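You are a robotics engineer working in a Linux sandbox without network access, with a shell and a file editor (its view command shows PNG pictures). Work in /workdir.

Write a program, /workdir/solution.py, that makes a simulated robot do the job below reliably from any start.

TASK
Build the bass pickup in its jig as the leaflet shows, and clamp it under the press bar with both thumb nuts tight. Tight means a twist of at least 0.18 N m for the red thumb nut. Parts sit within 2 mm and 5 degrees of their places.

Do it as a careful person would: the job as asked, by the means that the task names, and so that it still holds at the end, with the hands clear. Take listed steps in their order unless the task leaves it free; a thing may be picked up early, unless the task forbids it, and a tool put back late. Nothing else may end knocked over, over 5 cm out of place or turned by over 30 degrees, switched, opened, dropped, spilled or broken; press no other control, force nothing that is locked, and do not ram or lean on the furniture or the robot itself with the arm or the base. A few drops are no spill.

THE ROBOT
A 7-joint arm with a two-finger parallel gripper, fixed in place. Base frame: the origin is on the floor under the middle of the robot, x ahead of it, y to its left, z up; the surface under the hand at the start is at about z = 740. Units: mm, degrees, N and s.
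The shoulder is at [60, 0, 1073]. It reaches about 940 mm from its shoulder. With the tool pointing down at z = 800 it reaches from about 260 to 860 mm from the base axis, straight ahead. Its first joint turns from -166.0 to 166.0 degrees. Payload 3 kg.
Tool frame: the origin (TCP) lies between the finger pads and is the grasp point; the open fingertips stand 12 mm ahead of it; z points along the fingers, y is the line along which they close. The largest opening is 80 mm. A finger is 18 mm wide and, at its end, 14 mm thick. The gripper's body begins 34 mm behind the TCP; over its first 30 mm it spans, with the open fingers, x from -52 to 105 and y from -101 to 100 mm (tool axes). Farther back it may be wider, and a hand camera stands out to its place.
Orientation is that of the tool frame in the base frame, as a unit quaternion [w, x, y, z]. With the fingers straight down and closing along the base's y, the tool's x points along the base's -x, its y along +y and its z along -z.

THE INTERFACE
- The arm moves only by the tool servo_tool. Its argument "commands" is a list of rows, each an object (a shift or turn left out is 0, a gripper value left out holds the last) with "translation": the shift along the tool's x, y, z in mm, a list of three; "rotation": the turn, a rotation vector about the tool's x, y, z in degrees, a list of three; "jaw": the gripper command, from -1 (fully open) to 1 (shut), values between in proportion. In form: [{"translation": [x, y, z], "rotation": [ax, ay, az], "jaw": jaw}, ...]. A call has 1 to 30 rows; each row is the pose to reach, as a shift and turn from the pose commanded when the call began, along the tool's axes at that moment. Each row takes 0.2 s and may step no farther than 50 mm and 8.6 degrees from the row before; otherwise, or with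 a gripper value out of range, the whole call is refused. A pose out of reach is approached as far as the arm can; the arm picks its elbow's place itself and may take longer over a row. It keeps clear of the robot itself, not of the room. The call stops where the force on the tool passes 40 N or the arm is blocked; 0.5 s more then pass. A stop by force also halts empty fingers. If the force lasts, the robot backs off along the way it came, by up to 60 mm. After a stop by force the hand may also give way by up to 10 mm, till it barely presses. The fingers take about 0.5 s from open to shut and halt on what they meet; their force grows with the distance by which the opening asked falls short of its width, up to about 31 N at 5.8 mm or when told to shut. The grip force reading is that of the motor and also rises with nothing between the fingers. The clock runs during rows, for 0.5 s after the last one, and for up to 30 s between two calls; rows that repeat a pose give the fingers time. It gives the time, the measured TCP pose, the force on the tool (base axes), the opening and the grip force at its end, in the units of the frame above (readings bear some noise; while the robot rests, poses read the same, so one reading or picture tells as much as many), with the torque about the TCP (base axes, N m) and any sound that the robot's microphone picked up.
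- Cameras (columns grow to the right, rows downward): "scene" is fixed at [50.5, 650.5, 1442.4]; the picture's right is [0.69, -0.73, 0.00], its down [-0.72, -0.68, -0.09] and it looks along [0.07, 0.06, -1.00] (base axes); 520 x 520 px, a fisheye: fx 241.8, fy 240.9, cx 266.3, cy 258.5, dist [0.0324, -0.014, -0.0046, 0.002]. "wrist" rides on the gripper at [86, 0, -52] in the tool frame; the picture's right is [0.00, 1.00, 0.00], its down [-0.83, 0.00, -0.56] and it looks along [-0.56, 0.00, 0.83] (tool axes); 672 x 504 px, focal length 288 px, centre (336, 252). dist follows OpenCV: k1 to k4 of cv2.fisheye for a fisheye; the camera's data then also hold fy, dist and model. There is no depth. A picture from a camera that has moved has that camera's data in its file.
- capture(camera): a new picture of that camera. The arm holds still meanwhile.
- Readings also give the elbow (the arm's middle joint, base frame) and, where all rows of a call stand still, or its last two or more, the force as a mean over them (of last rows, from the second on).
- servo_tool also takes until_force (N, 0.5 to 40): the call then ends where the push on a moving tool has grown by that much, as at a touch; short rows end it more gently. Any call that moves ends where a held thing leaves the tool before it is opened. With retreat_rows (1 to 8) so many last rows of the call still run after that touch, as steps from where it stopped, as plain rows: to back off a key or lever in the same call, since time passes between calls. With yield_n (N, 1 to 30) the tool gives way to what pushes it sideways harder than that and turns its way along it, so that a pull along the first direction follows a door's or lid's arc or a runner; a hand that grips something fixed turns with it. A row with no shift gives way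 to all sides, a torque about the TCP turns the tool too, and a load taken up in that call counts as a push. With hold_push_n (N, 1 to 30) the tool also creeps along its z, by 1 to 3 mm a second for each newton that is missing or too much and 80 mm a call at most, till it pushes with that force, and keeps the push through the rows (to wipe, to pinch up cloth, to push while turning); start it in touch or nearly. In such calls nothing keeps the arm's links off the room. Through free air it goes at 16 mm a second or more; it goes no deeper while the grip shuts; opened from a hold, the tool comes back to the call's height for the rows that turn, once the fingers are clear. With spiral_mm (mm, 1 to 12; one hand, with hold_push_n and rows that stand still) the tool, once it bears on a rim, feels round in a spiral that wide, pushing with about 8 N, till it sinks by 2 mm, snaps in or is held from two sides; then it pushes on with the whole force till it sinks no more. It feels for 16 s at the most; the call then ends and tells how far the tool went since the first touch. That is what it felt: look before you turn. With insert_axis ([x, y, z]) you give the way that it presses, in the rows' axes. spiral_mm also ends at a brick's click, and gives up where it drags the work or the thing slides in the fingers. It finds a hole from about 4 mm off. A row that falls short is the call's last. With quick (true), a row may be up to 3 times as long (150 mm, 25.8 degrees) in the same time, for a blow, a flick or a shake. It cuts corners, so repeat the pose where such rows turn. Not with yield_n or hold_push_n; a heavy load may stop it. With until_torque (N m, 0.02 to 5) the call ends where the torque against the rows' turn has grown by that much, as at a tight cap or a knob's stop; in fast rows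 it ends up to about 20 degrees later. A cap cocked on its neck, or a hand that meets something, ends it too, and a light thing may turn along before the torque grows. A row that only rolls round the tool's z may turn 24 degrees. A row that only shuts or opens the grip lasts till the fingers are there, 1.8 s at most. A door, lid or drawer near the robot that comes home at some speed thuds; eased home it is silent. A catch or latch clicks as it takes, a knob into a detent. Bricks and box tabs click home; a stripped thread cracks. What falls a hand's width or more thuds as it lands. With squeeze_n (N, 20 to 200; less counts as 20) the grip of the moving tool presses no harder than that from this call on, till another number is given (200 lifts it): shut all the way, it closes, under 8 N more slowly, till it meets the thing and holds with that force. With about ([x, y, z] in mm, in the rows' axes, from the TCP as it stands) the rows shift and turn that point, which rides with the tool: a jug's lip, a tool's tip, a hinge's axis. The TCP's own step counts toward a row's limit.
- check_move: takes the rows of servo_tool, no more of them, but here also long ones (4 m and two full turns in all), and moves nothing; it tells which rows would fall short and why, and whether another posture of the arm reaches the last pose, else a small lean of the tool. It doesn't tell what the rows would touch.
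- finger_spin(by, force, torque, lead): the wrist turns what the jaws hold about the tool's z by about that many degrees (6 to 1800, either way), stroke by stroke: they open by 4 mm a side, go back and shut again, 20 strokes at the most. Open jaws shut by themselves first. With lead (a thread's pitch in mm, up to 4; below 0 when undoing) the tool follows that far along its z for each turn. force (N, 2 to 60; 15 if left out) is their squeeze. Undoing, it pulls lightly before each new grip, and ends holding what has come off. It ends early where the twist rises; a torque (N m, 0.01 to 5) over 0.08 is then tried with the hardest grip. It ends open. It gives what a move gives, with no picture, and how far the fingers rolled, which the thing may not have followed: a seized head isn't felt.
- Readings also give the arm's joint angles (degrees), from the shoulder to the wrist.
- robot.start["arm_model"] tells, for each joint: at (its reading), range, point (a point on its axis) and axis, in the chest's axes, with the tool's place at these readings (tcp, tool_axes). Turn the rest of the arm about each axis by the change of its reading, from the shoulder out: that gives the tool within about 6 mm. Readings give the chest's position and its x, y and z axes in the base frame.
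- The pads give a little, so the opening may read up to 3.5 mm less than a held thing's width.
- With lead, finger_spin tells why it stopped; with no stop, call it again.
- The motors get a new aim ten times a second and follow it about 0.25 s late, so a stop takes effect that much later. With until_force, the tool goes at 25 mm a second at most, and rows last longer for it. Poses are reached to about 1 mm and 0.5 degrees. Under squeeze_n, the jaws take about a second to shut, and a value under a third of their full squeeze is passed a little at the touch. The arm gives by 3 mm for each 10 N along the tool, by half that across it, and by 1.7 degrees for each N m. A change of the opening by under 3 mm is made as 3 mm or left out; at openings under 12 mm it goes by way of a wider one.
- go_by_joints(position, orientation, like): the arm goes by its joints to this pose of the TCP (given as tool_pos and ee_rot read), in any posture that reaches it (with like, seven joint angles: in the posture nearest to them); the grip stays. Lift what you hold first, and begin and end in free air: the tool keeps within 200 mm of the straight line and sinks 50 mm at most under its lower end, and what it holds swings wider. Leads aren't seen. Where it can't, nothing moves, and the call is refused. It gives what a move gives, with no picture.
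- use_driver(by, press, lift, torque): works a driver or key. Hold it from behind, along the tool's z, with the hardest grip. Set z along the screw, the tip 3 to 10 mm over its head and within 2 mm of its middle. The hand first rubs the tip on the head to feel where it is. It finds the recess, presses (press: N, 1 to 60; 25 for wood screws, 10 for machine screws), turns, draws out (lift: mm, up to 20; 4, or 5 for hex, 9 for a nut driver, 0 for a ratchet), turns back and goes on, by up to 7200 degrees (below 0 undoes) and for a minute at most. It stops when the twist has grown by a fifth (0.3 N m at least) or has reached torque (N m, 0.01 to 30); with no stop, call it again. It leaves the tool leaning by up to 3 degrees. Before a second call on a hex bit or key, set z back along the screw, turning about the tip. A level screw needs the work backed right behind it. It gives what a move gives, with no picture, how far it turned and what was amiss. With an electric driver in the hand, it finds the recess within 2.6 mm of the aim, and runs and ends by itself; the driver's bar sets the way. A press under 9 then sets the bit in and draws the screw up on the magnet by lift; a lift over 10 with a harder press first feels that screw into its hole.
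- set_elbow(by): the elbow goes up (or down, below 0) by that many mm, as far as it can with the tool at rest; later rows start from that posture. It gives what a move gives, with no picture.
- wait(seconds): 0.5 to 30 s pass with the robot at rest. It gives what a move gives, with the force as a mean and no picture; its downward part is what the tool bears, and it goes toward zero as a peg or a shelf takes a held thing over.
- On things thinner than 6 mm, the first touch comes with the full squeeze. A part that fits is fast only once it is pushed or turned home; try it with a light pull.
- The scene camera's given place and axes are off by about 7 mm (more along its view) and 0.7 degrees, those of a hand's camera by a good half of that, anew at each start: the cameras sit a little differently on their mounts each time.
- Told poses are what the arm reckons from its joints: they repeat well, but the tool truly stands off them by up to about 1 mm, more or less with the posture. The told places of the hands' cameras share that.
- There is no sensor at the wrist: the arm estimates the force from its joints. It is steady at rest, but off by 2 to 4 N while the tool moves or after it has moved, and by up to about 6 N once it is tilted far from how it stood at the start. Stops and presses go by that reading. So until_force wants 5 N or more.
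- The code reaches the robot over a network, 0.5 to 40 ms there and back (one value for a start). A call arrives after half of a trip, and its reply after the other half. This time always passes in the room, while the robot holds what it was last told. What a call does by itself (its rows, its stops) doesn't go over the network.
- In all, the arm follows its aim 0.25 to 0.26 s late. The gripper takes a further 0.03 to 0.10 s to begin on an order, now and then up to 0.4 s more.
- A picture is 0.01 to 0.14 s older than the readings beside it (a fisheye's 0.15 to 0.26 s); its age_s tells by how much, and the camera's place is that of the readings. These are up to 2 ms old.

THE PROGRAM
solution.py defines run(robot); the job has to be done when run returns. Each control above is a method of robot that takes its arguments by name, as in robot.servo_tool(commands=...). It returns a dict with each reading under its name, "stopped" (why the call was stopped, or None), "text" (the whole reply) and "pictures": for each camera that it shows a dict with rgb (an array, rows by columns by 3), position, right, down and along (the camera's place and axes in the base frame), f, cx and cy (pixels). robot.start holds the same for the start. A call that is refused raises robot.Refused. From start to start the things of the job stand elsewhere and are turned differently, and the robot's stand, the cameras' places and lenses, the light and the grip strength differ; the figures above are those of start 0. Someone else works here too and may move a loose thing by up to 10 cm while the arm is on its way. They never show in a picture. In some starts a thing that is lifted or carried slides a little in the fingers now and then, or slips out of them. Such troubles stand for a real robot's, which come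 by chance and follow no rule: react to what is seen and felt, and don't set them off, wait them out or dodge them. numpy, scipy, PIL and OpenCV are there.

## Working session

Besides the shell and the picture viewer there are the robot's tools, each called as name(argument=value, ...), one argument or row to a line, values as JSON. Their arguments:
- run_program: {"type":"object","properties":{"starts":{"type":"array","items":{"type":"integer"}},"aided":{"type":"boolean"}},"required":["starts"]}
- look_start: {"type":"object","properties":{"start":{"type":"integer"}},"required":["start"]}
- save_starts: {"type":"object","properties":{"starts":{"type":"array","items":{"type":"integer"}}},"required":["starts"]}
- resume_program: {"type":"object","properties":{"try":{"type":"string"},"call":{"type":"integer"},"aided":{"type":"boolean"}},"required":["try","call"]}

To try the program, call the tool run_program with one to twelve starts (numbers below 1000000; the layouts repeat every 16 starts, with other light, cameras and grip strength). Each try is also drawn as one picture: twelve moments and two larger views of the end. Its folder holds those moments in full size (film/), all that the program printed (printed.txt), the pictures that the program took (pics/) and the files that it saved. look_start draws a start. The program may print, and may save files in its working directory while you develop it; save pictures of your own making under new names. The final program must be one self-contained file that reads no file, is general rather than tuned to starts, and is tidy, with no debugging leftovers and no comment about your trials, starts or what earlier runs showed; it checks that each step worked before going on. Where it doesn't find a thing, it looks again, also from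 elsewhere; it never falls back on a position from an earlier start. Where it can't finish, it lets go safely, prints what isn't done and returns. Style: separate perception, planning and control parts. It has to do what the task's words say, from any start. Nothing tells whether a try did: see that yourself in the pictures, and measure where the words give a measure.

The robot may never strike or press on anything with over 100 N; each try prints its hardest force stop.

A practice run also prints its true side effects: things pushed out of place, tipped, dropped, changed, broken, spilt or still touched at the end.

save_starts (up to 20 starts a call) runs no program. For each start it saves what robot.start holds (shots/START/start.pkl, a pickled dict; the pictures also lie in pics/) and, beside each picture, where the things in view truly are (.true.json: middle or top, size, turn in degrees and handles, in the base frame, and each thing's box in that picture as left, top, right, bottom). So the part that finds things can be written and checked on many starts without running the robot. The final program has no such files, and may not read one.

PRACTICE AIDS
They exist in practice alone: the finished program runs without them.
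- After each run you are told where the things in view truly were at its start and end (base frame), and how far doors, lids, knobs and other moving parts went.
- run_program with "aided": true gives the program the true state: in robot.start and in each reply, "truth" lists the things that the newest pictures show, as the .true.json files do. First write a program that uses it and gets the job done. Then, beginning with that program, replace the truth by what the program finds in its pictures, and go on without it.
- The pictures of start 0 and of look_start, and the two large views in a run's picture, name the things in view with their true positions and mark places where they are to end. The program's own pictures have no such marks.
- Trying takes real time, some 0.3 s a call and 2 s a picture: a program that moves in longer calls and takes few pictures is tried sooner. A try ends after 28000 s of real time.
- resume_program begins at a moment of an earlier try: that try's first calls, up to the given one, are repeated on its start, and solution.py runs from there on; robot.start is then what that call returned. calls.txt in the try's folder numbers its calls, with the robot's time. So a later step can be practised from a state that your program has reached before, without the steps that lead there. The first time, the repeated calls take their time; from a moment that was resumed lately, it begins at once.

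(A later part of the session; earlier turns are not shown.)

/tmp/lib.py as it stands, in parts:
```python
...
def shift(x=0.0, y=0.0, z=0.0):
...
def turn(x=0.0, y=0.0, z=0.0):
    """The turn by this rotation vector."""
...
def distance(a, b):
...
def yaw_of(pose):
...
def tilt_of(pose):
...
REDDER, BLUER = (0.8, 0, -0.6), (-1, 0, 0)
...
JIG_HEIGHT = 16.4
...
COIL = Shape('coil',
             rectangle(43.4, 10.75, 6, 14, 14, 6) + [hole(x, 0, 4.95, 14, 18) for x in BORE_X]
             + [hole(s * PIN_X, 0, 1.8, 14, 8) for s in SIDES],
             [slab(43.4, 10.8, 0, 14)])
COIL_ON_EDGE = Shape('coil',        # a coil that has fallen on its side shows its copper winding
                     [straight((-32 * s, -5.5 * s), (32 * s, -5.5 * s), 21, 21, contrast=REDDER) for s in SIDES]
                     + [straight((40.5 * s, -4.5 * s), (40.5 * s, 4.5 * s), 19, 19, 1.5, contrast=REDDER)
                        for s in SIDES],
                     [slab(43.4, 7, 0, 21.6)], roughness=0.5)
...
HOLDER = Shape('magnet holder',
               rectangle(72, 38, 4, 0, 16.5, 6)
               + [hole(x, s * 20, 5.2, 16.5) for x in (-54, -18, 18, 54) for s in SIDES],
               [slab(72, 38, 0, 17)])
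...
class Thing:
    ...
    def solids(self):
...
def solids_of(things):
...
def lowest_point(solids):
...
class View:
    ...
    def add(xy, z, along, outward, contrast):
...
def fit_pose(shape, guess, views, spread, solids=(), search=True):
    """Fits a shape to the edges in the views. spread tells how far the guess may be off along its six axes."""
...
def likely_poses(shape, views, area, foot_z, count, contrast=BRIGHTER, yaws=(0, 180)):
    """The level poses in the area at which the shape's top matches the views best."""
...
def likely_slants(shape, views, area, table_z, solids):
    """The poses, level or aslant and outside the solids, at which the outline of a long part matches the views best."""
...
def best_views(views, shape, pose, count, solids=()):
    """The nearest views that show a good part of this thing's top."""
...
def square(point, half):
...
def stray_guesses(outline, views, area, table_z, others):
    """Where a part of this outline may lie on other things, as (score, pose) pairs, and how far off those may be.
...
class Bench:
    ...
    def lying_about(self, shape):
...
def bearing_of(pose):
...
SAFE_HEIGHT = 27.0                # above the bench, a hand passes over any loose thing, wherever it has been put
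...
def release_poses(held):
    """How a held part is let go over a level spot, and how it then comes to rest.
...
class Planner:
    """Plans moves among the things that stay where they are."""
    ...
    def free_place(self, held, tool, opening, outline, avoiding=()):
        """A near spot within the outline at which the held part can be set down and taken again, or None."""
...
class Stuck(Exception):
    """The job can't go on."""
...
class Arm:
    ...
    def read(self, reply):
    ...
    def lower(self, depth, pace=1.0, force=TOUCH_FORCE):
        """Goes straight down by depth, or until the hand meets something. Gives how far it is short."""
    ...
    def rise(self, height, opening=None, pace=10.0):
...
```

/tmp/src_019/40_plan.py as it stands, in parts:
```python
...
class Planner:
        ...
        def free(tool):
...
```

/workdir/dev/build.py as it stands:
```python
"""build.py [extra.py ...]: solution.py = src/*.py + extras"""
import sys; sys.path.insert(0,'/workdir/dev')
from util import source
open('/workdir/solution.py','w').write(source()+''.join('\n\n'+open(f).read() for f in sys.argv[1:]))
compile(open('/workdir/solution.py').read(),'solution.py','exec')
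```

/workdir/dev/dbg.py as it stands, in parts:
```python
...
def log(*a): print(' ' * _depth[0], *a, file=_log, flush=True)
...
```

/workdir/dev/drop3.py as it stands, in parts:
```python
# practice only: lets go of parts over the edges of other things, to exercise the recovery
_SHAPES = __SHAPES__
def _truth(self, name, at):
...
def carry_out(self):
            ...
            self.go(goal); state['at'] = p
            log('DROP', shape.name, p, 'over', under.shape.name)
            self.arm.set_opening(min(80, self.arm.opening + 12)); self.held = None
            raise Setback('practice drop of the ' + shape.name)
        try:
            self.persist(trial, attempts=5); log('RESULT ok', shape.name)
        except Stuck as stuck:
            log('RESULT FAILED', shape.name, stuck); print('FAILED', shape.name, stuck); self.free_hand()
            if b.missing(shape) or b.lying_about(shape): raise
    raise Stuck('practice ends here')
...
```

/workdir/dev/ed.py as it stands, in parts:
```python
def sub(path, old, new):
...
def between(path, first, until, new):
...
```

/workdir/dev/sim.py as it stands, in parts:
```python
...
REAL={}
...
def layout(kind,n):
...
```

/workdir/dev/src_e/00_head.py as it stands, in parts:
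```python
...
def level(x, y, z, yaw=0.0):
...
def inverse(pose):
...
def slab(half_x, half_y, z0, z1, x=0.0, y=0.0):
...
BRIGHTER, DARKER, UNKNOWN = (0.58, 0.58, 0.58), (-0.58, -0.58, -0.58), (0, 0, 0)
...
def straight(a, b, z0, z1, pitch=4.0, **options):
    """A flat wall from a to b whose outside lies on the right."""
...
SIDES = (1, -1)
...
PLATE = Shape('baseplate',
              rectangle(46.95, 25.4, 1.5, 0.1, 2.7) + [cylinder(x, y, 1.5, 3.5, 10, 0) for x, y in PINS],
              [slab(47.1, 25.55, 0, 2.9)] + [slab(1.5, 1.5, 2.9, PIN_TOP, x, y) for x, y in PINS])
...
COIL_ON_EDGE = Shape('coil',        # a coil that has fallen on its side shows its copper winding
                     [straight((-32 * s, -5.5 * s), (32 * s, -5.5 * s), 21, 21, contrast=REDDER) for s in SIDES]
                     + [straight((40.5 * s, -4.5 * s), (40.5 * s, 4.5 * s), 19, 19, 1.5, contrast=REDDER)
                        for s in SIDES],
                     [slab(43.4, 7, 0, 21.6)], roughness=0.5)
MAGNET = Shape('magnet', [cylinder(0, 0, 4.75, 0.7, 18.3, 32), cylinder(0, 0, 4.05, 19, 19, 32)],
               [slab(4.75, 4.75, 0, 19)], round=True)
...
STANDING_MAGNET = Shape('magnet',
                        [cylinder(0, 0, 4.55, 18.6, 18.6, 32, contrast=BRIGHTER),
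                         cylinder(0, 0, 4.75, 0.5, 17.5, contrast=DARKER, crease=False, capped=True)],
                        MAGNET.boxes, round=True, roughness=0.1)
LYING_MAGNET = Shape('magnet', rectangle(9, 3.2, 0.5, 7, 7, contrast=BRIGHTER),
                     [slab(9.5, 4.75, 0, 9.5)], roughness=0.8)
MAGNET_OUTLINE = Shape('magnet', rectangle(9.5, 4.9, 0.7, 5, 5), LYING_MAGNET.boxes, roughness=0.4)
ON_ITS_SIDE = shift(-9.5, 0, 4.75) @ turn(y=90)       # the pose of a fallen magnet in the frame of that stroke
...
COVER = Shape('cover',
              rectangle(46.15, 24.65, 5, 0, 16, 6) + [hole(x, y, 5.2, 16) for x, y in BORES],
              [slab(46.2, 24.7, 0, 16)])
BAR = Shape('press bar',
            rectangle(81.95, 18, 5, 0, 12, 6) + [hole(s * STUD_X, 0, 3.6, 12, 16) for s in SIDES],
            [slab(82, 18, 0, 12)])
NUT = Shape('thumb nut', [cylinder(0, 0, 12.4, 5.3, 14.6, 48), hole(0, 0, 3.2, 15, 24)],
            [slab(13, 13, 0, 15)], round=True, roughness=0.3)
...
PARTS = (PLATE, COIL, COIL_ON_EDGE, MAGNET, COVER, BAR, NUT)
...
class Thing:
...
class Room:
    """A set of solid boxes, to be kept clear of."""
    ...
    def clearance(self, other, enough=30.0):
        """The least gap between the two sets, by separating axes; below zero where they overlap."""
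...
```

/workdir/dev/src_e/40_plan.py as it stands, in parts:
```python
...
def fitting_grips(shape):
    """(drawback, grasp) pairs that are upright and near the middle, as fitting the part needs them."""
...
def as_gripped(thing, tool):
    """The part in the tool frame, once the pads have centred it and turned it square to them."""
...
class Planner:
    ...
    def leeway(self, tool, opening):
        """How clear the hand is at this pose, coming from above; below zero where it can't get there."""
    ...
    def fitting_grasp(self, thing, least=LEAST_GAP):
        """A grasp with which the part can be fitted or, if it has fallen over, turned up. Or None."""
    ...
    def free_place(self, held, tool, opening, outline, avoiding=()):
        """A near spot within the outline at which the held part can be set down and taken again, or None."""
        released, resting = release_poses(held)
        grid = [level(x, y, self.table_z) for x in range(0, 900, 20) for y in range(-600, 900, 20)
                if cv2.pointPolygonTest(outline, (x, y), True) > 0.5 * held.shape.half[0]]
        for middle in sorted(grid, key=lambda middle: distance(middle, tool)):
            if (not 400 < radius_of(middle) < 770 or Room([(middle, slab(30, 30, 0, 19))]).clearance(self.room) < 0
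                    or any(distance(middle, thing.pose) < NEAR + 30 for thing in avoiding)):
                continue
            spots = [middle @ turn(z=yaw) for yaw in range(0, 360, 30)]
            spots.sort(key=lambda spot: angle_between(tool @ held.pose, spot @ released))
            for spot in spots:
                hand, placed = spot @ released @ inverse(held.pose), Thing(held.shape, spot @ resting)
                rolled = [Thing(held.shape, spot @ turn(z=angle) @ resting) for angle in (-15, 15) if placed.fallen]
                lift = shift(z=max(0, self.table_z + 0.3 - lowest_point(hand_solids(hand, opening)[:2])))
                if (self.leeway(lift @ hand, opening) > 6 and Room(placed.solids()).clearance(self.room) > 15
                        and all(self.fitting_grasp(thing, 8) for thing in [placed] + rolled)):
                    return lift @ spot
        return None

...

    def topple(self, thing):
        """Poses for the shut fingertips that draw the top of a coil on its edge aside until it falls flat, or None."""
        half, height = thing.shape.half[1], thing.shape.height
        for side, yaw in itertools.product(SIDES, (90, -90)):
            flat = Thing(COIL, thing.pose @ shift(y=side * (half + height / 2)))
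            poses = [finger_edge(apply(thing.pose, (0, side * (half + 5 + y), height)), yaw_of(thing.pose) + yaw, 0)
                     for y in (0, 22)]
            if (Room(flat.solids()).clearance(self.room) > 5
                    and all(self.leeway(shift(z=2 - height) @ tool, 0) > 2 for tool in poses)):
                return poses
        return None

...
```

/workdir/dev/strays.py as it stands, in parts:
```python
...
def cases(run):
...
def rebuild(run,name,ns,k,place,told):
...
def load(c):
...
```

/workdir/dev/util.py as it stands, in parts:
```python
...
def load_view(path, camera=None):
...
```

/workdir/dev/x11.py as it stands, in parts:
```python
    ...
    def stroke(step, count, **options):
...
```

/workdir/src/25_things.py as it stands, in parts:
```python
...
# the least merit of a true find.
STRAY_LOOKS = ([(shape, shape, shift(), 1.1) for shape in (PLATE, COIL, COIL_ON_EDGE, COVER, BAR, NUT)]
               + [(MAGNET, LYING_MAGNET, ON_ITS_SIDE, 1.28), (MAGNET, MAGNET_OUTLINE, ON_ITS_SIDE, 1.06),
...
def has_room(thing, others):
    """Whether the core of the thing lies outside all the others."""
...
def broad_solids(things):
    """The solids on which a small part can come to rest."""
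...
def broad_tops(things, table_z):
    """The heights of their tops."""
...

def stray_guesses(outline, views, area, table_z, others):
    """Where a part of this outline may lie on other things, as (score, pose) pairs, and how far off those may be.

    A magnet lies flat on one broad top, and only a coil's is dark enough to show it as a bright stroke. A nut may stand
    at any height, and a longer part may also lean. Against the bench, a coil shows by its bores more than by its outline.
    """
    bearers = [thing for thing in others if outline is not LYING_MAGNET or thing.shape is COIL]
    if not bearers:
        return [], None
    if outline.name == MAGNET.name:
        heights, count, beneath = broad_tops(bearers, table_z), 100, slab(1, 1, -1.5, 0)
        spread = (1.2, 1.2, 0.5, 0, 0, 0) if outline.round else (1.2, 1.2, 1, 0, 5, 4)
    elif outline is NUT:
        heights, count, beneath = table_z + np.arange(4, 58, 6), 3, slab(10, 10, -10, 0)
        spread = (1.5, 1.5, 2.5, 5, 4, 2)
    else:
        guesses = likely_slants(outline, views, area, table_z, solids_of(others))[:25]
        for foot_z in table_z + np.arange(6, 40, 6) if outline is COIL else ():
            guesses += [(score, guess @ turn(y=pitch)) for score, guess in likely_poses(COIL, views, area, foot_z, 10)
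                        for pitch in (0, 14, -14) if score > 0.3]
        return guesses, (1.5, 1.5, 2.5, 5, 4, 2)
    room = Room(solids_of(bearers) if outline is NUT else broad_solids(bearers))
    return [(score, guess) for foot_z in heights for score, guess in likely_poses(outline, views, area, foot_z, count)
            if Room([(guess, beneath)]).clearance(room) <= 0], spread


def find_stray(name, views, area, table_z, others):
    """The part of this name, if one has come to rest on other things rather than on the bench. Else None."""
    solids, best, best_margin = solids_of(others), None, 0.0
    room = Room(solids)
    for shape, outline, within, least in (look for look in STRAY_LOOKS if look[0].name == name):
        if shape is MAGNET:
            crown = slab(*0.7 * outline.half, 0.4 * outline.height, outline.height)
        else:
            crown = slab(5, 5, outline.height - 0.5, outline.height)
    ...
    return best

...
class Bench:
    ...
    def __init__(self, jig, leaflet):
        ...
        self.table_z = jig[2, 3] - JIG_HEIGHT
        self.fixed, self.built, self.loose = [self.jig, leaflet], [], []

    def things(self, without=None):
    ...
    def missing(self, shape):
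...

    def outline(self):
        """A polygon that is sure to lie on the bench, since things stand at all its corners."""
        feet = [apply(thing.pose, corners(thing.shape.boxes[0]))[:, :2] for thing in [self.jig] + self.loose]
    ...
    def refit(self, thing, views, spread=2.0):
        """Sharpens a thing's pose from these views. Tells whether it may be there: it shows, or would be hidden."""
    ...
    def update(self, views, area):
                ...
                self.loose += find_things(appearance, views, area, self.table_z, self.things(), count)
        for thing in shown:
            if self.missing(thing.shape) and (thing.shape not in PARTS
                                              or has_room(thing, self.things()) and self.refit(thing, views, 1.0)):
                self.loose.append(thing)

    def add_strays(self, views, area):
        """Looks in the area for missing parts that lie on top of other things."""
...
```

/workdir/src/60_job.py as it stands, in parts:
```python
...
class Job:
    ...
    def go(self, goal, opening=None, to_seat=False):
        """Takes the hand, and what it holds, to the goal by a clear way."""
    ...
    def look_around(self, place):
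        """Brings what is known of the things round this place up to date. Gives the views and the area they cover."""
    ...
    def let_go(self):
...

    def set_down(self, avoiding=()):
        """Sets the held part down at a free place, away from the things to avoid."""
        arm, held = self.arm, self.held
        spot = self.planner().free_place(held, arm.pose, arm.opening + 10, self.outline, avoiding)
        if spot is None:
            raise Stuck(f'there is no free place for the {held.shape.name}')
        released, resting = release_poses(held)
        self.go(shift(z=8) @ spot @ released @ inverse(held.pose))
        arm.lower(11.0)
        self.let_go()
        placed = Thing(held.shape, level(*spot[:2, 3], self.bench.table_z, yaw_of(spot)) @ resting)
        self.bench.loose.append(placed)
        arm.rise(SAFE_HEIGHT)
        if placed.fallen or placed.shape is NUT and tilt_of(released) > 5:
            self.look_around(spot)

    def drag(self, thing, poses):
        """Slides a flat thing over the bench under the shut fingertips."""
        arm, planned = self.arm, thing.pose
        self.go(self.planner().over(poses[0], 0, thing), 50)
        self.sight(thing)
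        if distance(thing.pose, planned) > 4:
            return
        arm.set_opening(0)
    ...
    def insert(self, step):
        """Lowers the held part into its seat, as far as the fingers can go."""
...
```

```bash
cd /workdir && cat > dev/t71.py <<'E'
import sys; sys.path.insert(0,'/workdir/dev')
from sim import *
np.set_printoptions(precision=1)
run='056_start6'; others=[t for t in REAL[6] if t.shape is not COIL]; tz=others[0].pose[2,3]-JIG_HEIGHT; sol=solids_of(others)
views=[load_view(f'runs/{run}/v_{i:03d}.pkl') for i in (42,43,44,45)]; area=square(np.array([529,50.]),150); at=shift(520,37,748)
def show(p): return (p[:3,3].round(1),round(yaw_of(p),1),round(tilt_of(p),1))
gs,spread=stray_guesses(COIL_ON_EDGE,views,area,tz,others)
for k,(s,g) in enumerate(gs):
    if distance(g,at)<30 or k<2:
        f=fit_pose(COIL_ON_EDGE,g,views,spread,sol); print(k,round(float(s),2),show(g),round(f.quality,2),show(f.pose))
for h in (0,6,12):
    for s,g in likely_poses(COIL_ON_EDGE,views,area,tz+h,2,REDDER):
        fs=[fit_pose(COIL_ON_EDGE,g@turn(y=p),views,spread,sol) for p in (0,14,-14)]; f=max(fs,key=lambda f:f.quality); print('h',h,round(s,2),show(g),round(f.quality,2),show(f.pose))
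E
OMP_NUM_THREADS=1 python3 dev/t71.py | sed 's/array//g'; python3 dev/crop.py /tmp/a.png 190 1.7 056_start6:42,43,44,45:520,37,758
```

```text
0 0.29 (([519. ,  28. , 743.8]), 63.4, 48.0) 0.41 (([523.8,  25.9, 745.1]), 62.5, 27.9)
1 0.28 (([497. ,  36. , 731.8]), 63.4, 48.0) 0.22 (([496.4,  36.1, 734. ]), 66.4, 38.9)
7 0.27 (([498.2,  38.3, 735.1]), 63.4, 48.9) 0.51 (([501.6,  34. , 744.8]), 61.3, 37.7)
9 0.27 (([526.1,  24.3, 726.1]), 63.4, 48.9) 0.39 (([528.2,  22.3, 729.1]), 61.9, 28.8)
16 0.27 (([523.8,  27.5, 722.9]), 52.8, 36.0) 0.15 (([520.6,  29.1, 726. ]), 58.9, 39.6)
19 0.26 (([520.8,  29.8, 720.7]), 52.8, 24.0) 0.12 (([518. ,  30.8, 724.3]), 55.0, 28.0)
h 0 0.53 (([519.5,  34.5, 739.9]), 56.3, 0.0) 0.88 (([520.4,  36.4, 746.8]), 61.1, 10.3)
h 0 0.4 (([655.5, 190.5, 739.9]), 0.0, 0.0) 0.53 (([658.5, 190.4, 737.2]), 1.7, 5.7)
h 6 0.78 (([519.5,  38.5, 745.9]), 62.0, 0.0) 0.89 (([520. ,  37.8, 747. ]), 61.4, 10.7)
h 6 0.31 (([649.5, 186.5, 745.9]), 0.0, 0.0) 0.31 (([650.9, 186. , 745.1]), 0.0, 1.1)
h 12 0.67 (([519.5,  38.5, 751.9]), 62.0, 0.0) 0.89 (([520. ,  37.9, 747.2]), 61.4, 10.9)
h 12 0.28 (([677.5, 152.5, 751.9]), 90.2, 0.0) 0.27 (([678.4, 152.2, 750.9]), 89.4, 15.0)
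```

View /tmp/a.png

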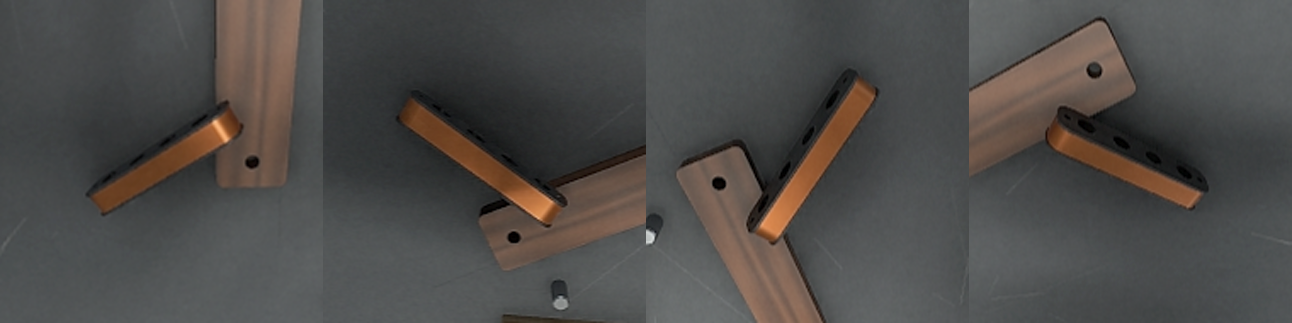

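```bash
cd /workdir && python3 - <<'E'
import sys; sys.path.insert(0,'/workdir/dev')
from ed import *
p='src/00_head.py'
between(p,"                     [straight((-32 * s","                     [slab(43.4, 7","""                     [straight(s * np.array(a), s * np.array(b), z, z, pitch, contrast=REDDER) for s in SIDES
                      for a, b, z, pitch in (((-32, -5.5), (32, -5.5), 21, 4), ((40.5, -4.5), (40.5, 4.5), 19, 1.5))],
""")
p='src/25_things.py'
between(p,"STRAY_LOOKS =","STOCK =","""STRAY_LOOKS = ([(shape, shape, shift(), 1.1) for shape in (PLATE, COIL, COVER, BAR, NUT)]
               + [(COIL_ON_EDGE, COIL_ON_EDGE, shift(), 1.3), (MAGNET, LYING_MAGNET, ON_ITS_SIDE, 1.28),
                  (MAGNET, MAGNET_OUTLINE, ON_ITS_SIDE, 1.06), (MAGNET, STANDING_MAGNET, shift(), 1.06)])
""")
between(p,"def stray_guesses(","def find_stray(",'''def leaning_guesses(outline, views, area, table_z, others):
    """Where a long part may lie or lean. A dark coil shows by its bores or its winding more than by its outline."""
    guesses = likely_slants(outline, views, area, table_z, solids_of(others))[:25]
    if outline.name == COIL.name:
        for foot_z in table_z + np.arange(6, 40, 6):
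            levels = likely_poses(outline, views, area, foot_z, 10, BRIGHTER if outline is COIL else REDDER)
            guesses += [(score, pose @ turn(y=pitch)) for score, pose in levels for pitch in (0, 14, -14) if score > 0.3]
    return guesses


def stray_guesses(outline, views, area, table_z, others):
    """Where a part of this outline may lie on other things, as (score, pose) pairs, and how far off those may be.

    A magnet lies flat on one broad top, and only a coil's is dark enough to show it as a bright stroke. A nut may stand
    at any height, and a longer part may also lean.
    """
    bearers = [thing for thing in others if outline is not LYING_MAGNET or thing.shape is COIL]
    if not bearers:
        return [], None
    if outline.name == MAGNET.name:
        heights, count, beneath = broad_tops(bearers, table_z), 100, slab(1, 1, -1.5, 0)
        spread = (1.2, 1.2, 0.5, 0, 0, 0) if outline.round else (1.2, 1.2, 1, 0, 5, 4)
    elif outline is NUT:
        heights, count, beneath = table_z + np.arange(4, 58, 6), 3, slab(10, 10, -10, 0)
        spread = (1.5, 1.5, 2.5, 5, 4, 2)
    else:
        return leaning_guesses(outline, views, area, table_z, others), (1.5, 1.5, 2.5, 5, 4, 2)
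    room = Room(solids_of(bearers) if outline is NUT else broad_solids(bearers))
    return [(score, guess) for foot_z in heights for score, guess in likely_poses(outline, views, area, foot_z, count)
            if Room([(guess, beneath)]).clearance(room) <= 0], spread


''')
sub(p,"        self.fixed, self.built, self.loose = [self.jig, leaflet], [], []\n","        self.fixed, self.built, self.loose, self.lost = [self.jig, leaflet], [], [], []\n")
sub(p,"""    def outline(self):
""",'''    def maybe_hidden(self):
        """Parts as they were last seen, while any of their kind is missing. Another may have fallen on them."""
        self.lost = [thing for thing in self.lost if self.missing(thing.shape)]
        return list(self.lost)

    def outline(self):
''')
between(p,"        for thing in shown:\n            if self.missing","    def add_strays","""        for thing in shown:
            if self.missing(thing.shape):
                stays = thing.shape not in PARTS or has_room(thing, self.things()) and self.refit(thing, views, 1.0)
                (self.loose if stays else self.lost).append(thing)

""")
p='src/60_job.py'
between(p,"    def set_down(","    def drag(",'''    def set_down(self, avoiding=()):
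        """Sets the held part down at a free place, away from the things to avoid. It feels whether the place is free."""
        arm, held, bench = self.arm, self.held, self.bench
        (released, resting), doubtful = release_poses(held), bench.maybe_hidden()
        for _ in range(4):
            planner = Planner(bench.things() + doubtful, bench.table_z)
            spot = planner.free_place(held, arm.pose, arm.opening + 10, self.outline, avoiding)
            if spot is None:
                break
            placed = Thing(held.shape, level(*spot[:2, 3], bench.table_z, yaw_of(spot)) @ resting)
            self.go(shift(z=SAFE_HEIGHT) @ spot @ released @ inverse(held.pose))
            if arm.lower(SAFE_HEIGHT - 8, 2.0) < 2.5 and arm.lower(11.0) < 9:
                self.let_go()
                bench.loose.append(placed)
                arm.rise(SAFE_HEIGHT)
                if placed.fallen or placed.shape is NUT and tilt_of(released) > 5:
                    self.look_around(spot)
                return
            doubtful.append(placed)
            arm.rise(SAFE_HEIGHT)
        raise Stuck(f'there is no free place for the {held.shape.name}')

''')
E
awk 'length>120{print FILENAME": "FNR": "length}' src/*.py
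python3 - <<'E'
import re,glob,numpy as np
v=[]
for f in glob.glob('/workdir/runs/0[45]*/log.txt')+glob.glob('/workdir/runs/02*/log.txt'):
    L=open(f).read().split('\n')
    for i,l in enumerate(L):
        if 'lower(11.0)' in l:
            for l2 in L[i+1:i+4]:
                m=re.match(r' *-> (-?[\d.]+)$',l2)
                if m: v.append((float(m.group(1)),f.split('/')[-2])); break
a=np.array([x for x,_ in v]); print(len(a),np.percentile(a,[0,10,50,90,97,99])); print(sorted(v)[-14:])
E
```

```text
src/25_things.py: 216: 121
src/60_job.py: 200: 121
700 [-0.4    2.3    3.1    3.8    4.4    4.902]
[(4.6, '047_start163'), (4.6, '053_start10'), (4.7, '027_start122'), (4.7, '052_start9'), (4.7, '053_start6'), (4.8, '049_start165'), (4.9, '052_start14'), (5.1, '047_start174'), (5.4, '052_start5'), (5.6, '047_start163'), (10.8, '056_start12'), (11.0, '020_start10'), (11.0, '056_start13'), (11.4, '056_start13')]
```

```bash
cd /workdir && python3 - <<'E'
import sys; sys.path.insert(0,'/workdir/dev')
from ed import *
sub('src/60_job.py',"arm.lower(11.0) < 9:","arm.lower(11.0) < 7.5:")
sub('src/60_job.py','"""Sets the held part down at a free place, away from the things to avoid. It feels whether the place is free."""','"""Sets the held part down away from the things to avoid, at a place that looks and feels free."""')
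sub('src/25_things.py',"""            levels = likely_poses(outline, views, area, foot_z, 10, BRIGHTER if outline is COIL else REDDER)
            guesses += [(score, pose @ turn(y=pitch)) for score, pose in levels for pitch in (0, 14, -14) if score > 0.3]
""","""            hits = likely_poses(outline, views, area, foot_z, 10, BRIGHTER if outline is COIL else REDDER)
            guesses += [(score, pose @ turn(y=pitch)) for score, pose in hits for pitch in (0, 14, -14) if score > 0.3]
""")
E
cat > dev/t72.py <<'E'
"""Best merits of the coil looks in the logged stray searches."""
import sys,re; sys.path.insert(0,'dev')
from strays import *
m.likely_slants=lambda *a:[]
seen=set(); cs=[]
for run in sys.argv[2:]:
    for c in cases(run):
        if (run,c[2][0]) not in seen and len(c[2])>2: seen.add((run,c[2][0])); cs.append(c)
for c in cs[int(sys.argv[1])::2]:
    try: c=rebuild(*c)
    except Exception as e: continue
    _,views,area,tz,others=load(c); sol=solids_of(others); room=Room(sol); out=[]
    for o in (COIL,COIL_ON_EDGE):
        crown=slab(5,5,o.height-.5,o.height); best=(0,0,None); gs,spread=stray_guesses(o,views,area,tz,others)
        for s,g in gs:
            near=best_views(views,o,g,4,sol)
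            if len(near)>1 and Room([(g,crown)]).clearance(room)>-3:
                f=fit_pose(o,g,near,spread,sol)
                if Room([(f.pose,crown)]).clearance(room)>.5 and lowest_point(Thing(o,f.pose).solids())>tz-5 and s+f.quality>best[0]: best=(s+f.quality,s,f.pose)
        out.append(f'{best[0]:.2f}/{best[1]:.2f}'+(f'{best[2][:3,3]}t{tilt_of(best[2]):.0f}' if best[0]>1.0 else ''))
    print(c['run'],c['ns'][0],c['name'][:5],c['k'],sum(n=='coil' for n,_ in c['things']),*out,c['told'][:34] if c['name']=='coil' else '',flush=True)
E
export OMP_NUM_THREADS=1; R="056_start6 056_start7 056_start8 056_start11 056_start12 056_start13 $(ls runs | grep -E '^05[23]_')"; (timeout 570 python3 dev/t72.py 0 $R > /tmp/o1 2>&1 & sleep 2; timeout 565 python3 dev/t72.py 1 $R > /tmp/o2 2>&1; wait); cat /tmp/o1 /tmp/o2 | wc -l; cat /tmp/o1 /tmp/o2 | grep -E '\[|coil' | sort | sed 's/_start/_/; s/  */ /g' | cut -c1-150
```

```text
115
052_14 156 cover 11 2 1.05/0.49[521. 522. 771.]t7 0.90/0.31 
052_14 60 magne 4 2 1.32/0.36[535. 534. 763.]t15 0.77/0.33 
052_14 78 magne 6 2 1.04/0.41[532. 537. 764.]t13 0.68/0.32 
052_3 190 cover 11 2 1.02/0.58[625. 299. 769.]t8 0.88/0.36 
052_3 195 cover 11 2 1.03/0.55[625. 300. 769.]t6 0.83/0.30 
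052_3 200 cover 11 2 1.05/0.55[626. 300. 769.]t11 0.85/0.33 
052_3 205 cover 11 2 1.03/0.53[626. 300. 769.]t10 0.84/0.32 
052_3 210 cover 11 2 1.10/0.55[626. 300. 769.]t9 0.83/0.31 
052_3 215 cover 11 2 1.07/0.56[626. 300. 769.]t8 0.82/0.32 
052_3 220 cover 11 2 1.10/0.56[626. 300. 769.]t12 0.88/0.36 
052_3 225 cover 11 2 1.08/0.56[625. 300. 769.]t10 0.82/0.30 
052_3 230 cover 11 2 1.08/0.56[625. 300. 769.]t7 0.85/0.35 
052_5 157 cover 11 2 1.08/0.54[602. 459. 770.]t3 0.78/0.30 
053_1 208 cover 11 2 1.20/0.62[644. 198. 766.]t3 0.00/0.00 
053_1 29 basep 0 1 0.58/0.31 1.07/0.33[611. 243. 737.]t4 
053_3 233 cover 11 2 1.10/0.57[597. 305. 756.]t12 0.83/0.31 
053_4 229 magne 10 2 1.05/0.54[549. 693. 744.]t5 0.89/0.39 
053_4 29 basep 0 1 1.14/0.46[550. 357. 742.]t3 0.84/0.33 
053_6 53 coil 2 1 1.67/0.73[687. 352. 773.]t0 1.02/0.48[701. 356. 765.]t5 coil@[686.5 352.1 772.7]/y90/t2 21
056_11 62 coil 0 1 1.51/0.61[639. 370. 751.]t11 0.00/0.00 coil@[638.7 370.1 750.9]/y141/t11 
056_11 93 coil 0 1 1.59/0.72[590. 384. 751.]t1 0.88/0.35 coil@[590.1 384.2 750.5]/y58/t1 27
056_12 109 coil 0 0 1.56/0.70[642. -59. 757.]t1 0.89/0.41 coil@[642.2 -59. 756.6]/y55/t1 27
056_12 37 coil 0 0 1.49/0.71[655. -99. 758.]t2 0.80/0.39 coil@[655.3 -98.9 758.1]/y133/t2 2
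056_12 47 coil 0 0 1.37/0.56[714. 37. 749.]t12 0.75/0.35 coil@[713.9 36.6 748.6]/y31/t12 2
056_13 102 coil 0 0 0.00/0.00 0.79/0.36 None 23s
056_13 29 coil 0 0 1.58/0.71[584. 144. 757.]t1 0.64/0.31 coil@[584. 143.6 756.7]/y124/t1 2
056_13 67 coil 0 1 1.35/0.48[587. 264. 752.]t15 0.84/0.34 coil@[587. 264.4 751.5]/y121/t15 
056_13 95 coil 0 0 0.00/0.00 0.90/0.39 None 24s
056_6 42 coil 0 0 0.00/0.00 1.65/0.76[520. 38. 747.]t11 None 23s
056_7 112 coil 0 0 0.00/0.00 0.70/0.36 None 24s
056_7 30 coil 0 0 1.45/0.66[200. 691. 756.]t2 0.62/0.33 coil@[199.5 691.4 755.8]/y20/t2 27
056_7 40 coil 0 0 1.57/0.71[603. 436. 757.]t2 0.57/0.30 coil@[603.2 436.5 756.9]/y60/t1 27
056_7 73 coil 0 0 1.36/0.60[165. 676. 756.]t0 0.66/0.33 coil@[164.9 675.5 755.9]/y112/t0 2
056_7 99 coil 0 0 1.21/0.47[396. 470. 742.]t1 0.00/0.00 coil@[395.9 469.8 742.3]/y125/t0 2
056_8 62 coil 0 0 1.55/0.66[617. 196. 757.]t1 0.82/0.34 coil@[616.9 195.6 756.7]/y155/t1 2
```

```bash
cd /workdir && sed -i 's/print(.FAILED., shape.name, stuck); self.free_hand()/print("FAILED", shape.name, stuck); self.withdraw()/; s/            if b.missing(shape) or b.lying_about(shape): raise/            if not b.missing(shape): raise/' dev/drop3.py && sed "s/__SHAPES__/[PLATE, COIL, MAGNET, NUT, MAGNET, PLATE, COVER, MAGNET]/" dev/drop3.py > /tmp/drop3.py; python3 dev/build.py dev/dbg.py /tmp/drop3.py; python3 -m py_compile solution.py; tail -6 /tmp/drop3.py
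```

```text
            self.persist(trial, attempts=5); log('RESULT ok', shape.name)
        except Stuck as stuck:
            log('RESULT FAILED', shape.name, stuck); print("FAILED", shape.name, stuck); self.withdraw()
            if not b.missing(shape): raise
    raise Stuck('practice ends here')
Job.carry_out = carry_out
```

run_program(
  starts=[13,6,1,3,9,14],
  aided=true,
)

```text
start 13: the program ran to its end; ended at 862 s after 494 calls; force stops 0; side effects: none; picture: runs/057_start13/film.png
truly, at the start (base frame, mm): brass baseplate middle [411.0, 568.0, 746.0], turned 79.0 degrees; wound coil middle [718.0, 408.0, 747.0], turned -89.0 degrees; wound coil middle [514.0, 429.0, 747.0], turned 172.0 degrees; rod magnet middle [442.0, 148.0, 749.0], turned -145.0 degrees; rod magnet middle [539.0, 296.0, 749.0], turned -176.0 degrees; rod magnet middle [445.0, 212.0, 749.0], turned -53.0 degrees; rod magnet middle [499.0, 114.0, 749.0], turned -109.0 degrees; rod magnet middle [754.0, 176.0, 749.0], turned 121.0 degrees; rod magnet middle [515.0, 164.0, 749.0], turned 169.0 degrees; rod magnet middle [643.0, -42.0, 749.0], turned 3.0 degrees; pickup cover shell middle [677.0, 556.0, 748.0], turned -157.0 degrees; press bar middle [700.0, 179.0, 746.0], turned -83.0 degrees; red thumb nut middle [708.0, 312.0, 747.0], turned -179.0 degrees; red thumb nut middle [676.0, 35.0, 747.0], turned -58.0 degrees
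truly, at the end (base frame, mm): 
Trying again: a move fell short (stopped in row 17: the held thing left the tool; the commanded pose is now the measured one).
Trying again: practice drop of the baseplate.
Trying again: practice drop of the coil.
Trying again: a move fell short (stopped in row 4: the held thing left the tool; the commanded pose is now the measured one).
Trying again: practice drop of the magnet.
Trying again: practice drop of the thumb nut.
Trying again: practice drop of the magnet.
Trying again: practice drop of the baseplate.
Trying again: practice drop of the cover.
Trying again: practice drop of the magnet.
Stopped: practice ends here. Not done: fit a baseplate (1), fit a coil (2), fit a magnet (8), fit a cover (1), fit a press bar (1), fit a thumb nut (2), tighten a thumb nut (2).
real time 859 s, 494 calls, 138 pictures

start 6: the program ran to its end; ended at 1073 s after 748 calls; force stops 0; side effects: none; picture: runs/057_start6/film.png
truly, at the start (base frame, mm): brass baseplate middle [509.0, 302.0, 746.0], turned -169.0 degrees; wound coil middle [553.0, 393.0, 747.0], turned 143.0 degrees; wound coil middle [798.0, 405.0, 747.0], turned 68.0 degrees; rod magnet middle [660.0, -9.0, 749.0], turned 86.0 degrees; rod magnet middle [730.0, -86.0, 749.0], turned 82.0 degrees; rod magnet middle [787.0, 200.0, 749.0], turned -29.0 degrees; rod magnet middle [797.0, 106.0, 749.0], turned -124.0 degrees; rod magnet middle [614.0, 288.0, 749.0], turned -129.0 degrees; rod magnet middle [793.0, 274.0, 749.0], turned 168.0 degrees; rod magnet middle [794.0, 331.0, 749.0], turned 164.0 degrees; rod magnet middle [598.0, 85.0, 749.0], turned 124.0 degrees; press bar middle [530.0, 115.0, 746.0], turned -62.0 degrees; red thumb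 nut middle [753.0, -34.0, 747.0], turned -11.0 degrees; red thumb nut middle [788.0, 50.0, 747.0], turned 69.0 degrees; magnet holder middle [660.0, 125.0, 748.0], turned -90.0 degrees
truly, at the end (base frame, mm): brass baseplate middle [561.0, 220.0, 746.0], turned 150.0 degrees; wound coil middle [740.0, 20.0, 751.0], turned 0.0 degrees; wound coil middle [798.0, 405.0, 747.0], turned 68.0 degrees; rod magnet middle [660.0, -9.0, 749.0], turned 86.0 degrees; rod magnet middle [730.0, -86.0, 749.0], turned 82.0 degrees; rod magnet middle [787.0, 200.0, 749.0], turned -29.0 degrees; rod magnet middle [797.0, 106.0, 749.0], turned -124.0 degrees; rod magnet middle [614.0, 288.0, 749.0], turned -129.0 degrees; rod magnet middle [793.0, 274.0, 749.0], turned 168.0 degrees; rod magnet middle [794.0, 331.0, 749.0], turned 164.0 degrees; press bar middle [530.0, 114.0, 746.0], turned -62.0 degrees; red thumb nut middle [753.0, -35.0, 747.0], turned -10.0 degrees; red thumb nut middle [787.0, 57.0, 747.0], turned 84.0 degrees; magnet holder middle [660.0, 125.0, 748.0], turned -90.0 degrees; pickup leaflet middle [956.0, 303.0, 873.0], turned -96.0 degrees
Trying again: practice drop of the baseplate.
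Trying again: practice drop of the coil.
Trying again: there is no good hold of the coil.
Trying again: there is no good hold of the coil.
Trying again: there is no good hold of the coil.
FAILED coil there is no good hold of the coil
Stopped: there is no good hold of the coil. Not done: fit a baseplate (1), fit a coil (2), fit a magnet (8), fit a cover (1), fit a press bar (1), fit a thumb nut (2), tighten a thumb nut (2).
real time 1171 s, 748 calls, 178 pictures

start 1: the program ran to its end; ended at 740 s after 448 calls; force stops 0; side effects: none; picture: runs/057_start1/film.png
truly, at the start (base frame, mm): brass baseplate middle [714.0, 432.0, 746.0], turned 144.0 degrees; wound coil middle [458.0, 174.0, 747.0], turned -67.0 degrees; wound coil middle [720.0, 230.0, 747.0], turned 94.0 degrees; rod magnet middle [435.0, 77.0, 749.0], turned -83.0 degrees; rod magnet middle [633.0, -180.0, 749.0], turned -119.0 degrees; rod magnet middle [580.0, 315.0, 749.0], turned -26.0 degrees; rod magnet middle [586.0, -137.0, 749.0], turned -7.0 degrees; rod magnet middle [696.0, -257.0, 749.0], turned 19.0 degrees; rod magnet middle [697.0, -87.0, 749.0], turned 35.0 degrees; rod magnet middle [743.0, -68.0, 749.0], turned 117.0 degrees; rod magnet middle [436.0, -197.0, 749.0], turned -33.0 degrees; pickup cover shell middle [572.0, 530.0, 748.0], turned -131.0 degrees; press bar middle [852.0, -151.0, 746.0], turned -160.0 degrees; red thumb nut middle [494.0, -9.0, 747.0], turned -170.0 degrees; red thumb nut middle [554.0, 188.0, 747.0], turned -84.0 degrees; magnet holder middle [610.0, -25.0, 748.0], turned -90.0 degrees
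truly, at the end (base frame, mm): 
Trying again: practice drop of the baseplate.
Trying again: the baseplate no longer lies as it did.
Trying again: a move fell short (stopped in row 10: the held thing left the tool; the commanded pose is now the measured one).
Trying again: practice drop of the coil.
Trying again: a move fell short (stopped in row 4: the held thing left the tool; the commanded pose is now the measured one).
Trying again: practice drop of the magnet.
Trying again: practice drop of the thumb nut.
Trying again: practice drop of the magnet.
Trying again: practice drop of the baseplate.
Trying again: practice drop of the cover.
Trying again: practice drop of the magnet.
Stopped: practice ends here. Not done: fit a baseplate (1), fit a coil (2), fit a magnet (8), fit a cover (1), fit a press bar (1), fit a thumb nut (2), tighten a thumb nut (2).
real time 737 s, 448 calls, 130 pictures

start 3: the program ran to its end; ended at 852 s after 478 calls; force stops 0; side effects: none; picture: runs/057_start3/film.png
truly, at the start (base frame, mm): brass baseplate middle [457.0, 257.0, 746.0], turned -97.0 degrees; wound coil middle [712.0, 493.0, 747.0], turned -90.0 degrees; rod magnet middle [905.0, 88.0, 749.0], turned -153.0 degrees; rod magnet middle [751.0, 394.0, 749.0], turned 77.0 degrees; rod magnet middle [724.0, 292.0, 749.0], turned 79.0 degrees; rod magnet middle [492.0, 175.0, 749.0], turned -50.0 degrees; rod magnet middle [599.0, 189.0, 749.0], turned -31.0 degrees; rod magnet middle [788.0, 42.0, 749.0], turned -4.0 degrees; rod magnet middle [773.0, 281.0, 749.0], turned 111.0 degrees; rod magnet middle [592.0, 417.0, 749.0], turned 165.0 degrees; pickup cover shell middle [567.0, 636.0, 748.0], turned 155.0 degrees; press bar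 middle [718.0, 65.0, 746.0], turned -104.0 degrees; red thumb nut middle [648.0, -89.0, 747.0], turned 119.0 degrees; red thumb nut middle [475.0, 77.0, 747.0], turned 46.0 degrees; magnet holder middle [610.0, 75.0, 748.0], turned -90.0 degrees
truly, at the end (base frame, mm): brass baseplate middle [540.0, 241.0, 746.0], turned 120.0 degrees; wound coil middle [712.0, 493.0, 747.0], turned -90.0 degrees; wound coil middle [520.0, 40.0, 747.0], turned -120.0 degrees; rod magnet middle [751.0, 394.0, 749.0], turned 77.0 degrees; rod magnet middle [503.0, 517.0, 745.0], turned 0.0 degrees; rod magnet middle [562.0, 399.0, 749.0], turned -164.0 degrees; pickup cover shell middle [480.0, 100.0, 748.0], turned 30.0 degrees; press bar middle [718.0, 65.0, 746.0], turned -104.0 degrees; plate rest middle [588.0, 479.0, 745.0], turned -80.0 degrees; pickup leaflet middle [910.0, 372.0, 873.0], turned -88.0 degrees; magnet holder middle [609.0, 70.0, 748.0], turned -89.0 degrees
Trying again: practice drop of the baseplate.
Trying again: practice drop of the coil.
Trying again: practice drop of the magnet.
Trying again: practice drop of the thumb nut.
Trying again: the fingers met something beside the thumb nut.
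Trying again: practice drop of the magnet.
Trying again: a move fell short (stopped in row 13: the held thing left the tool; the commanded pose is now the measured one).
Trying again: a move fell short (stopped in row 4: the held thing left the tool; the commanded pose is now the measured one).
Trying again: practice drop of the baseplate.
Trying again: practice drop of the cover.
Trying again: practice drop of the magnet.
Stopped: practice ends here. Not done: fit a baseplate (1), fit a coil (2), fit a magnet (8), fit a cover (1), fit a press bar (1), fit a thumb nut (2), tighten a thumb nut (2).
real time 838 s, 478 calls, 136 pictures

start 9: the program ran to its end; ended at 885 s after 512 calls; force stops 0; side effects: none; picture: runs/057_start9/film.png
truly, at the start (base frame, mm): brass baseplate middle [598.0, 457.0, 753.0], turned -125.0 degrees; wound coil middle [750.0, 540.0, 747.0], turned 88.0 degrees; wound coil middle [452.0, 469.0, 747.0], turned -24.0 degrees; rod magnet middle [579.0, -39.0, 749.0], turned -50.0 degrees; rod magnet middle [469.0, 61.0, 749.0], turned 159.0 degrees; rod magnet middle [717.0, 209.0, 749.0], turned 142.0 degrees; rod magnet middle [514.0, 10.0, 749.0], turned 155.0 degrees; rod magnet middle [510.0, 168.0, 749.0], turned -159.0 degrees; rod magnet middle [742.0, 360.0, 749.0], turned 81.0 degrees; rod magnet middle [734.0, 63.0, 749.0], turned 131.0 degrees; rod magnet middle [550.0, 292.0, 749.0], turned -175.0 degrees; pickup cover shell middle [639.0, 633.0, 748.0], turned -49.0 degrees; press bar middle [789.0, -5.0, 746.0], turned 167.0 degrees; red thumb nut middle [518.0, 236.0, 747.0], turned -84.0 degrees; red thumb nut middle [709.0, -91.0, 747.0], turned -141.0 degrees; magnet holder middle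 [610.0, 75.0, 748.0], turned -90.0 degrees
truly, at the end (base frame, mm): 
Trying again: a move fell short (stopped in row 4: the held thing left the tool; the commanded pose is now the measured one).
Trying again: practice drop of the baseplate.
Trying again: practice drop of the coil.
Trying again: practice drop of the magnet.
Trying again: practice drop of the thumb nut.
Trying again: practice drop of the magnet.
Trying again: practice drop of the baseplate.
Trying again: practice drop of the cover.
Trying again: practice drop of the magnet.
Stopped: practice ends here. Not done: fit a baseplate (1), fit a coil (2), fit a magnet (8), fit a cover (1), fit a press bar (1), fit a thumb nut (2), tighten a thumb nut (2).
real time 830 s, 512 calls, 144 pictures

start 14: the program ran to its end; ended at 820 s after 481 calls; force stops 0; side effects: none; picture: runs/057_start14/film.png
truly, at the start (base frame, mm): brass baseplate middle [266.0, 463.0, 752.0], turned -117.0 degrees; wound coil middle [393.0, 680.0, 747.0], turned -38.0 degrees; wound coil middle [410.0, 447.0, 747.0], turned 27.0 degrees; rod magnet middle [499.0, 647.0, 749.0], turned 105.0 degrees; rod magnet middle [421.0, 531.0, 749.0], turned 173.0 degrees; rod magnet middle [724.0, 373.0, 749.0], turned -51.0 degrees; rod magnet middle [729.0, 266.0, 749.0], turned -24.0 degrees; rod magnet middle [759.0, 422.0, 749.0], turned 173.0 degrees; rod magnet middle [561.0, 622.0, 749.0], turned -168.0 degrees; rod magnet middle [797.0, 313.0, 749.0], turned 131.0 degrees; rod magnet middle [444.0, 415.0, 749.0], turned 78.0 degrees; pickup cover shell middle [277.0, 771.0, 748.0], turned 114.0 degrees; press bar middle [577.0, 271.0, 746.0], turned -27.0 degrees; red thumb nut middle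 [520.0, 399.0, 747.0], turned -38.0 degrees; red thumb nut middle [856.0, 389.0, 747.0], turned -5.0 degrees; magnet holder middle [661.0, 343.0, 748.0], turned -45.0 degrees
truly, at the end (base frame, mm): 
Trying again: practice drop of the baseplate.
Trying again: practice drop of the coil.
Trying again: practice drop of the magnet.
Trying again: practice drop of the thumb nut.
Trying again: practice drop of the magnet.
Trying again: practice drop of the baseplate.
Trying again: practice drop of the cover.
Trying again: practice drop of the magnet.
Stopped: practice ends here. Not done: fit a baseplate (1), fit a coil (2), fit a magnet (8), fit a cover (1), fit a press bar (1), fit a thumb nut (2), tighten a thumb nut (2).
real time 790 s, 481 calls, 134 pictures
```

```bash
cd /workdir && n=$(grep -n "DROP coil" runs/057_start6/log.txt | cut -d: -f1); tail -n +$n runs/057_start6/log.txt | grep -E "DROP|TRUE|STRAY|take\(|drag\(|!!" | sed 's/  */ /g' | cut -c1-130 | head -12; python3 - <<'E'
import sys; sys.path.insert(0,'/workdir/dev')
from ed import *
p='src/40_plan.py'
sub(p,"""                if (self.leeway(lift @ hand, opening) > 6 and Room(placed.solids()).clearance(self.room) > 15
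                        and all(self.fitting_grasp(thing, 8) for thing in [placed] + rolled)):
""","""                if (self.leeway(lift @ hand, opening) > 6 and Room(placed.solids()).clearance(self.room) > 15
                        and all(self.fitting_grasp(thing, 8) for thing in [placed] + rolled)
                        and (held.shape is not COIL_ON_EDGE or self.topple(placed, 6))):
""")
sub(p,"    def topple(self, thing):","    def topple(self, thing, least=2):")
sub(p,"""            if (Room(flat.solids()).clearance(self.room) > 5
                    and all(self.leeway(shift(z=2 - height) @ tool, 0) > 2 for tool in poses)):""","""            if (Room(flat.solids()).clearance(self.room) > least + 3
                    and all(self.leeway(shift(z=2 - height) @ tool, 0) > least for tool in poses)):""")
E
cat > dev/t73.py <<'E'
import sys; sys.path.insert(0,'dev')
from sim import *
for n in range(16):
    b=layout('real',n); c=b.lying_about(COIL)[0]; b.loose.remove(c); out=[]
    for at in [level(740,20,b.table_z)] * (n==6) + [t.pose for t in b.lying_about(HOLDER)+[b.jig]]:
        P=Planner(b.things(),b.table_z); th=Thing(COIL_ON_EDGE,level(*at[:2,3],b.table_z,bearing_of(at)+10)); g=fitting_grips(COIL_ON_EDGE)[0][1]; tool=th.pose@g.tool@turn(z=180); held=as_gripped(th,tool); t0=time.time()
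        s=P.free_place(held,shift(z=29)@tool,24,b.outline()); out.append((bool(P.topple(th)),s is not None and round(distance(s,at)),round(time.time()-t0,1)))
    print(n,out,end='; ')
E
OMP_NUM_THREADS=1 python3 dev/t73.py
```

```text
 DROP coil [774.8 21.5 739.9] over thumb nut
 TRUE wound coil [746. 23. 751.] yaw 90.0 tilt 90
 take(coil@[746.2 22.3 740. ]/y90/t0, G[-0. 0. 21.] y0 t0 o28) #132
 take(coil@[740. 20. 739.9]/y0/t0, G[-0. 0. 21.] y0 t0 o28) #145
 take(coil@[740. 20. 739.9]/y0/t0, G[-0. 0. 21.] y0 t0 o28) #161
 take(coil@[740. 20. 739.9]/y0/t0, G[-0. 0. 21.] y0 t0 o28) #175
 take(coil@[740. 20. 739.9]/y0/t0, G[-0. 0. 21.] y0 t0 o28) #190
 take(coil@[740. 20. 739.9]/y0/t0, G[-0. 0. 21.] y0 t0 o28) #205
 take(coil@[740. 20. 739.9]/y0/t0, G[-0. 0. 21.] y0 t0 o28) #220
 take(coil@[740. 20. 739.9]/y0/t0, G[-0. 0. 21.] y0 t0 o28) #235
 take(coil@[740. 20. 739.9]/y0/t0, G[-0. 0. 21.] y0 t0 o28) #250
 take(coil@[740. 20. 739.9]/y0/t0, G[-0. 0. 21.] y0 t0 o28) #265
0 [(False, 71, 0.1), (False, 128, 0.2)]; 1 [(False, 90, 0.3), (False, 96, 0.2)]; 2 [(False, 90, 0.3), (False, 143, 0.5)]; 3 [(False, 97, 0.5), (False, 86, 0.1)]; 4 [(False, 92, 0.1), (False, 96, 0.1)]; 5 [(False, 89, 0.0), (False, 97, 0.0)]; 6 [(False, 100, 0.7), (False, 82, 0.0), (False, 96, 0.1)]; 7 [(False, 92, 0.2), (False, 96, 0.0)]; 8 [(False, 72, 0.1), (False, 106, 0.2)]; 9 [(False, 76, 0.3), (False, 164, 0.4)]; 10 [(False, 90, 0.4), (False, 106, 0.3)]; 11 [(False, 90, 0.1), (False, 122, 0.4)]; 12 [(False, 90, 0.4), (False, 88, 0.1)]; 13 [(False, 111, 0.3), (False, 87, 0.0)]; 14 [(False, 101, 0.1), (False, 111, 0.2)]; 15 [(False, 91, 0.5), (False, 87, 0.1)]; 
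```

```bash
cd /workdir && awk 'NF>4' runs/055_start205/calls.txt | cut -c1-200 | head; python3 dev/build.py && awk 'length>120{print FILENAME": "FNR": "length}' solution.py; python3 -m py_compile solution.py && cp solution.py dev/final_f.py && rm -rf dev/src_f __pycache__ && cp -r src dev/src_f; grep -c "" solution.py; python3 - <<'E'
import cv2,numpy as np
ims=[]
for n in range(205,214):
    im=cv2.imread(f'/workdir/runs/055_start{n}/film.png'); ims.append(cv2.resize(im[600:,693:1227],None,fx=.75,fy=.75,interpolation=cv2.INTER_AREA))
cv2.imwrite('/tmp/a.png',np.vstack([np.hstack(ims[k:k+3]) for k in (0,3,6)]))
E
```

```text
2187
```

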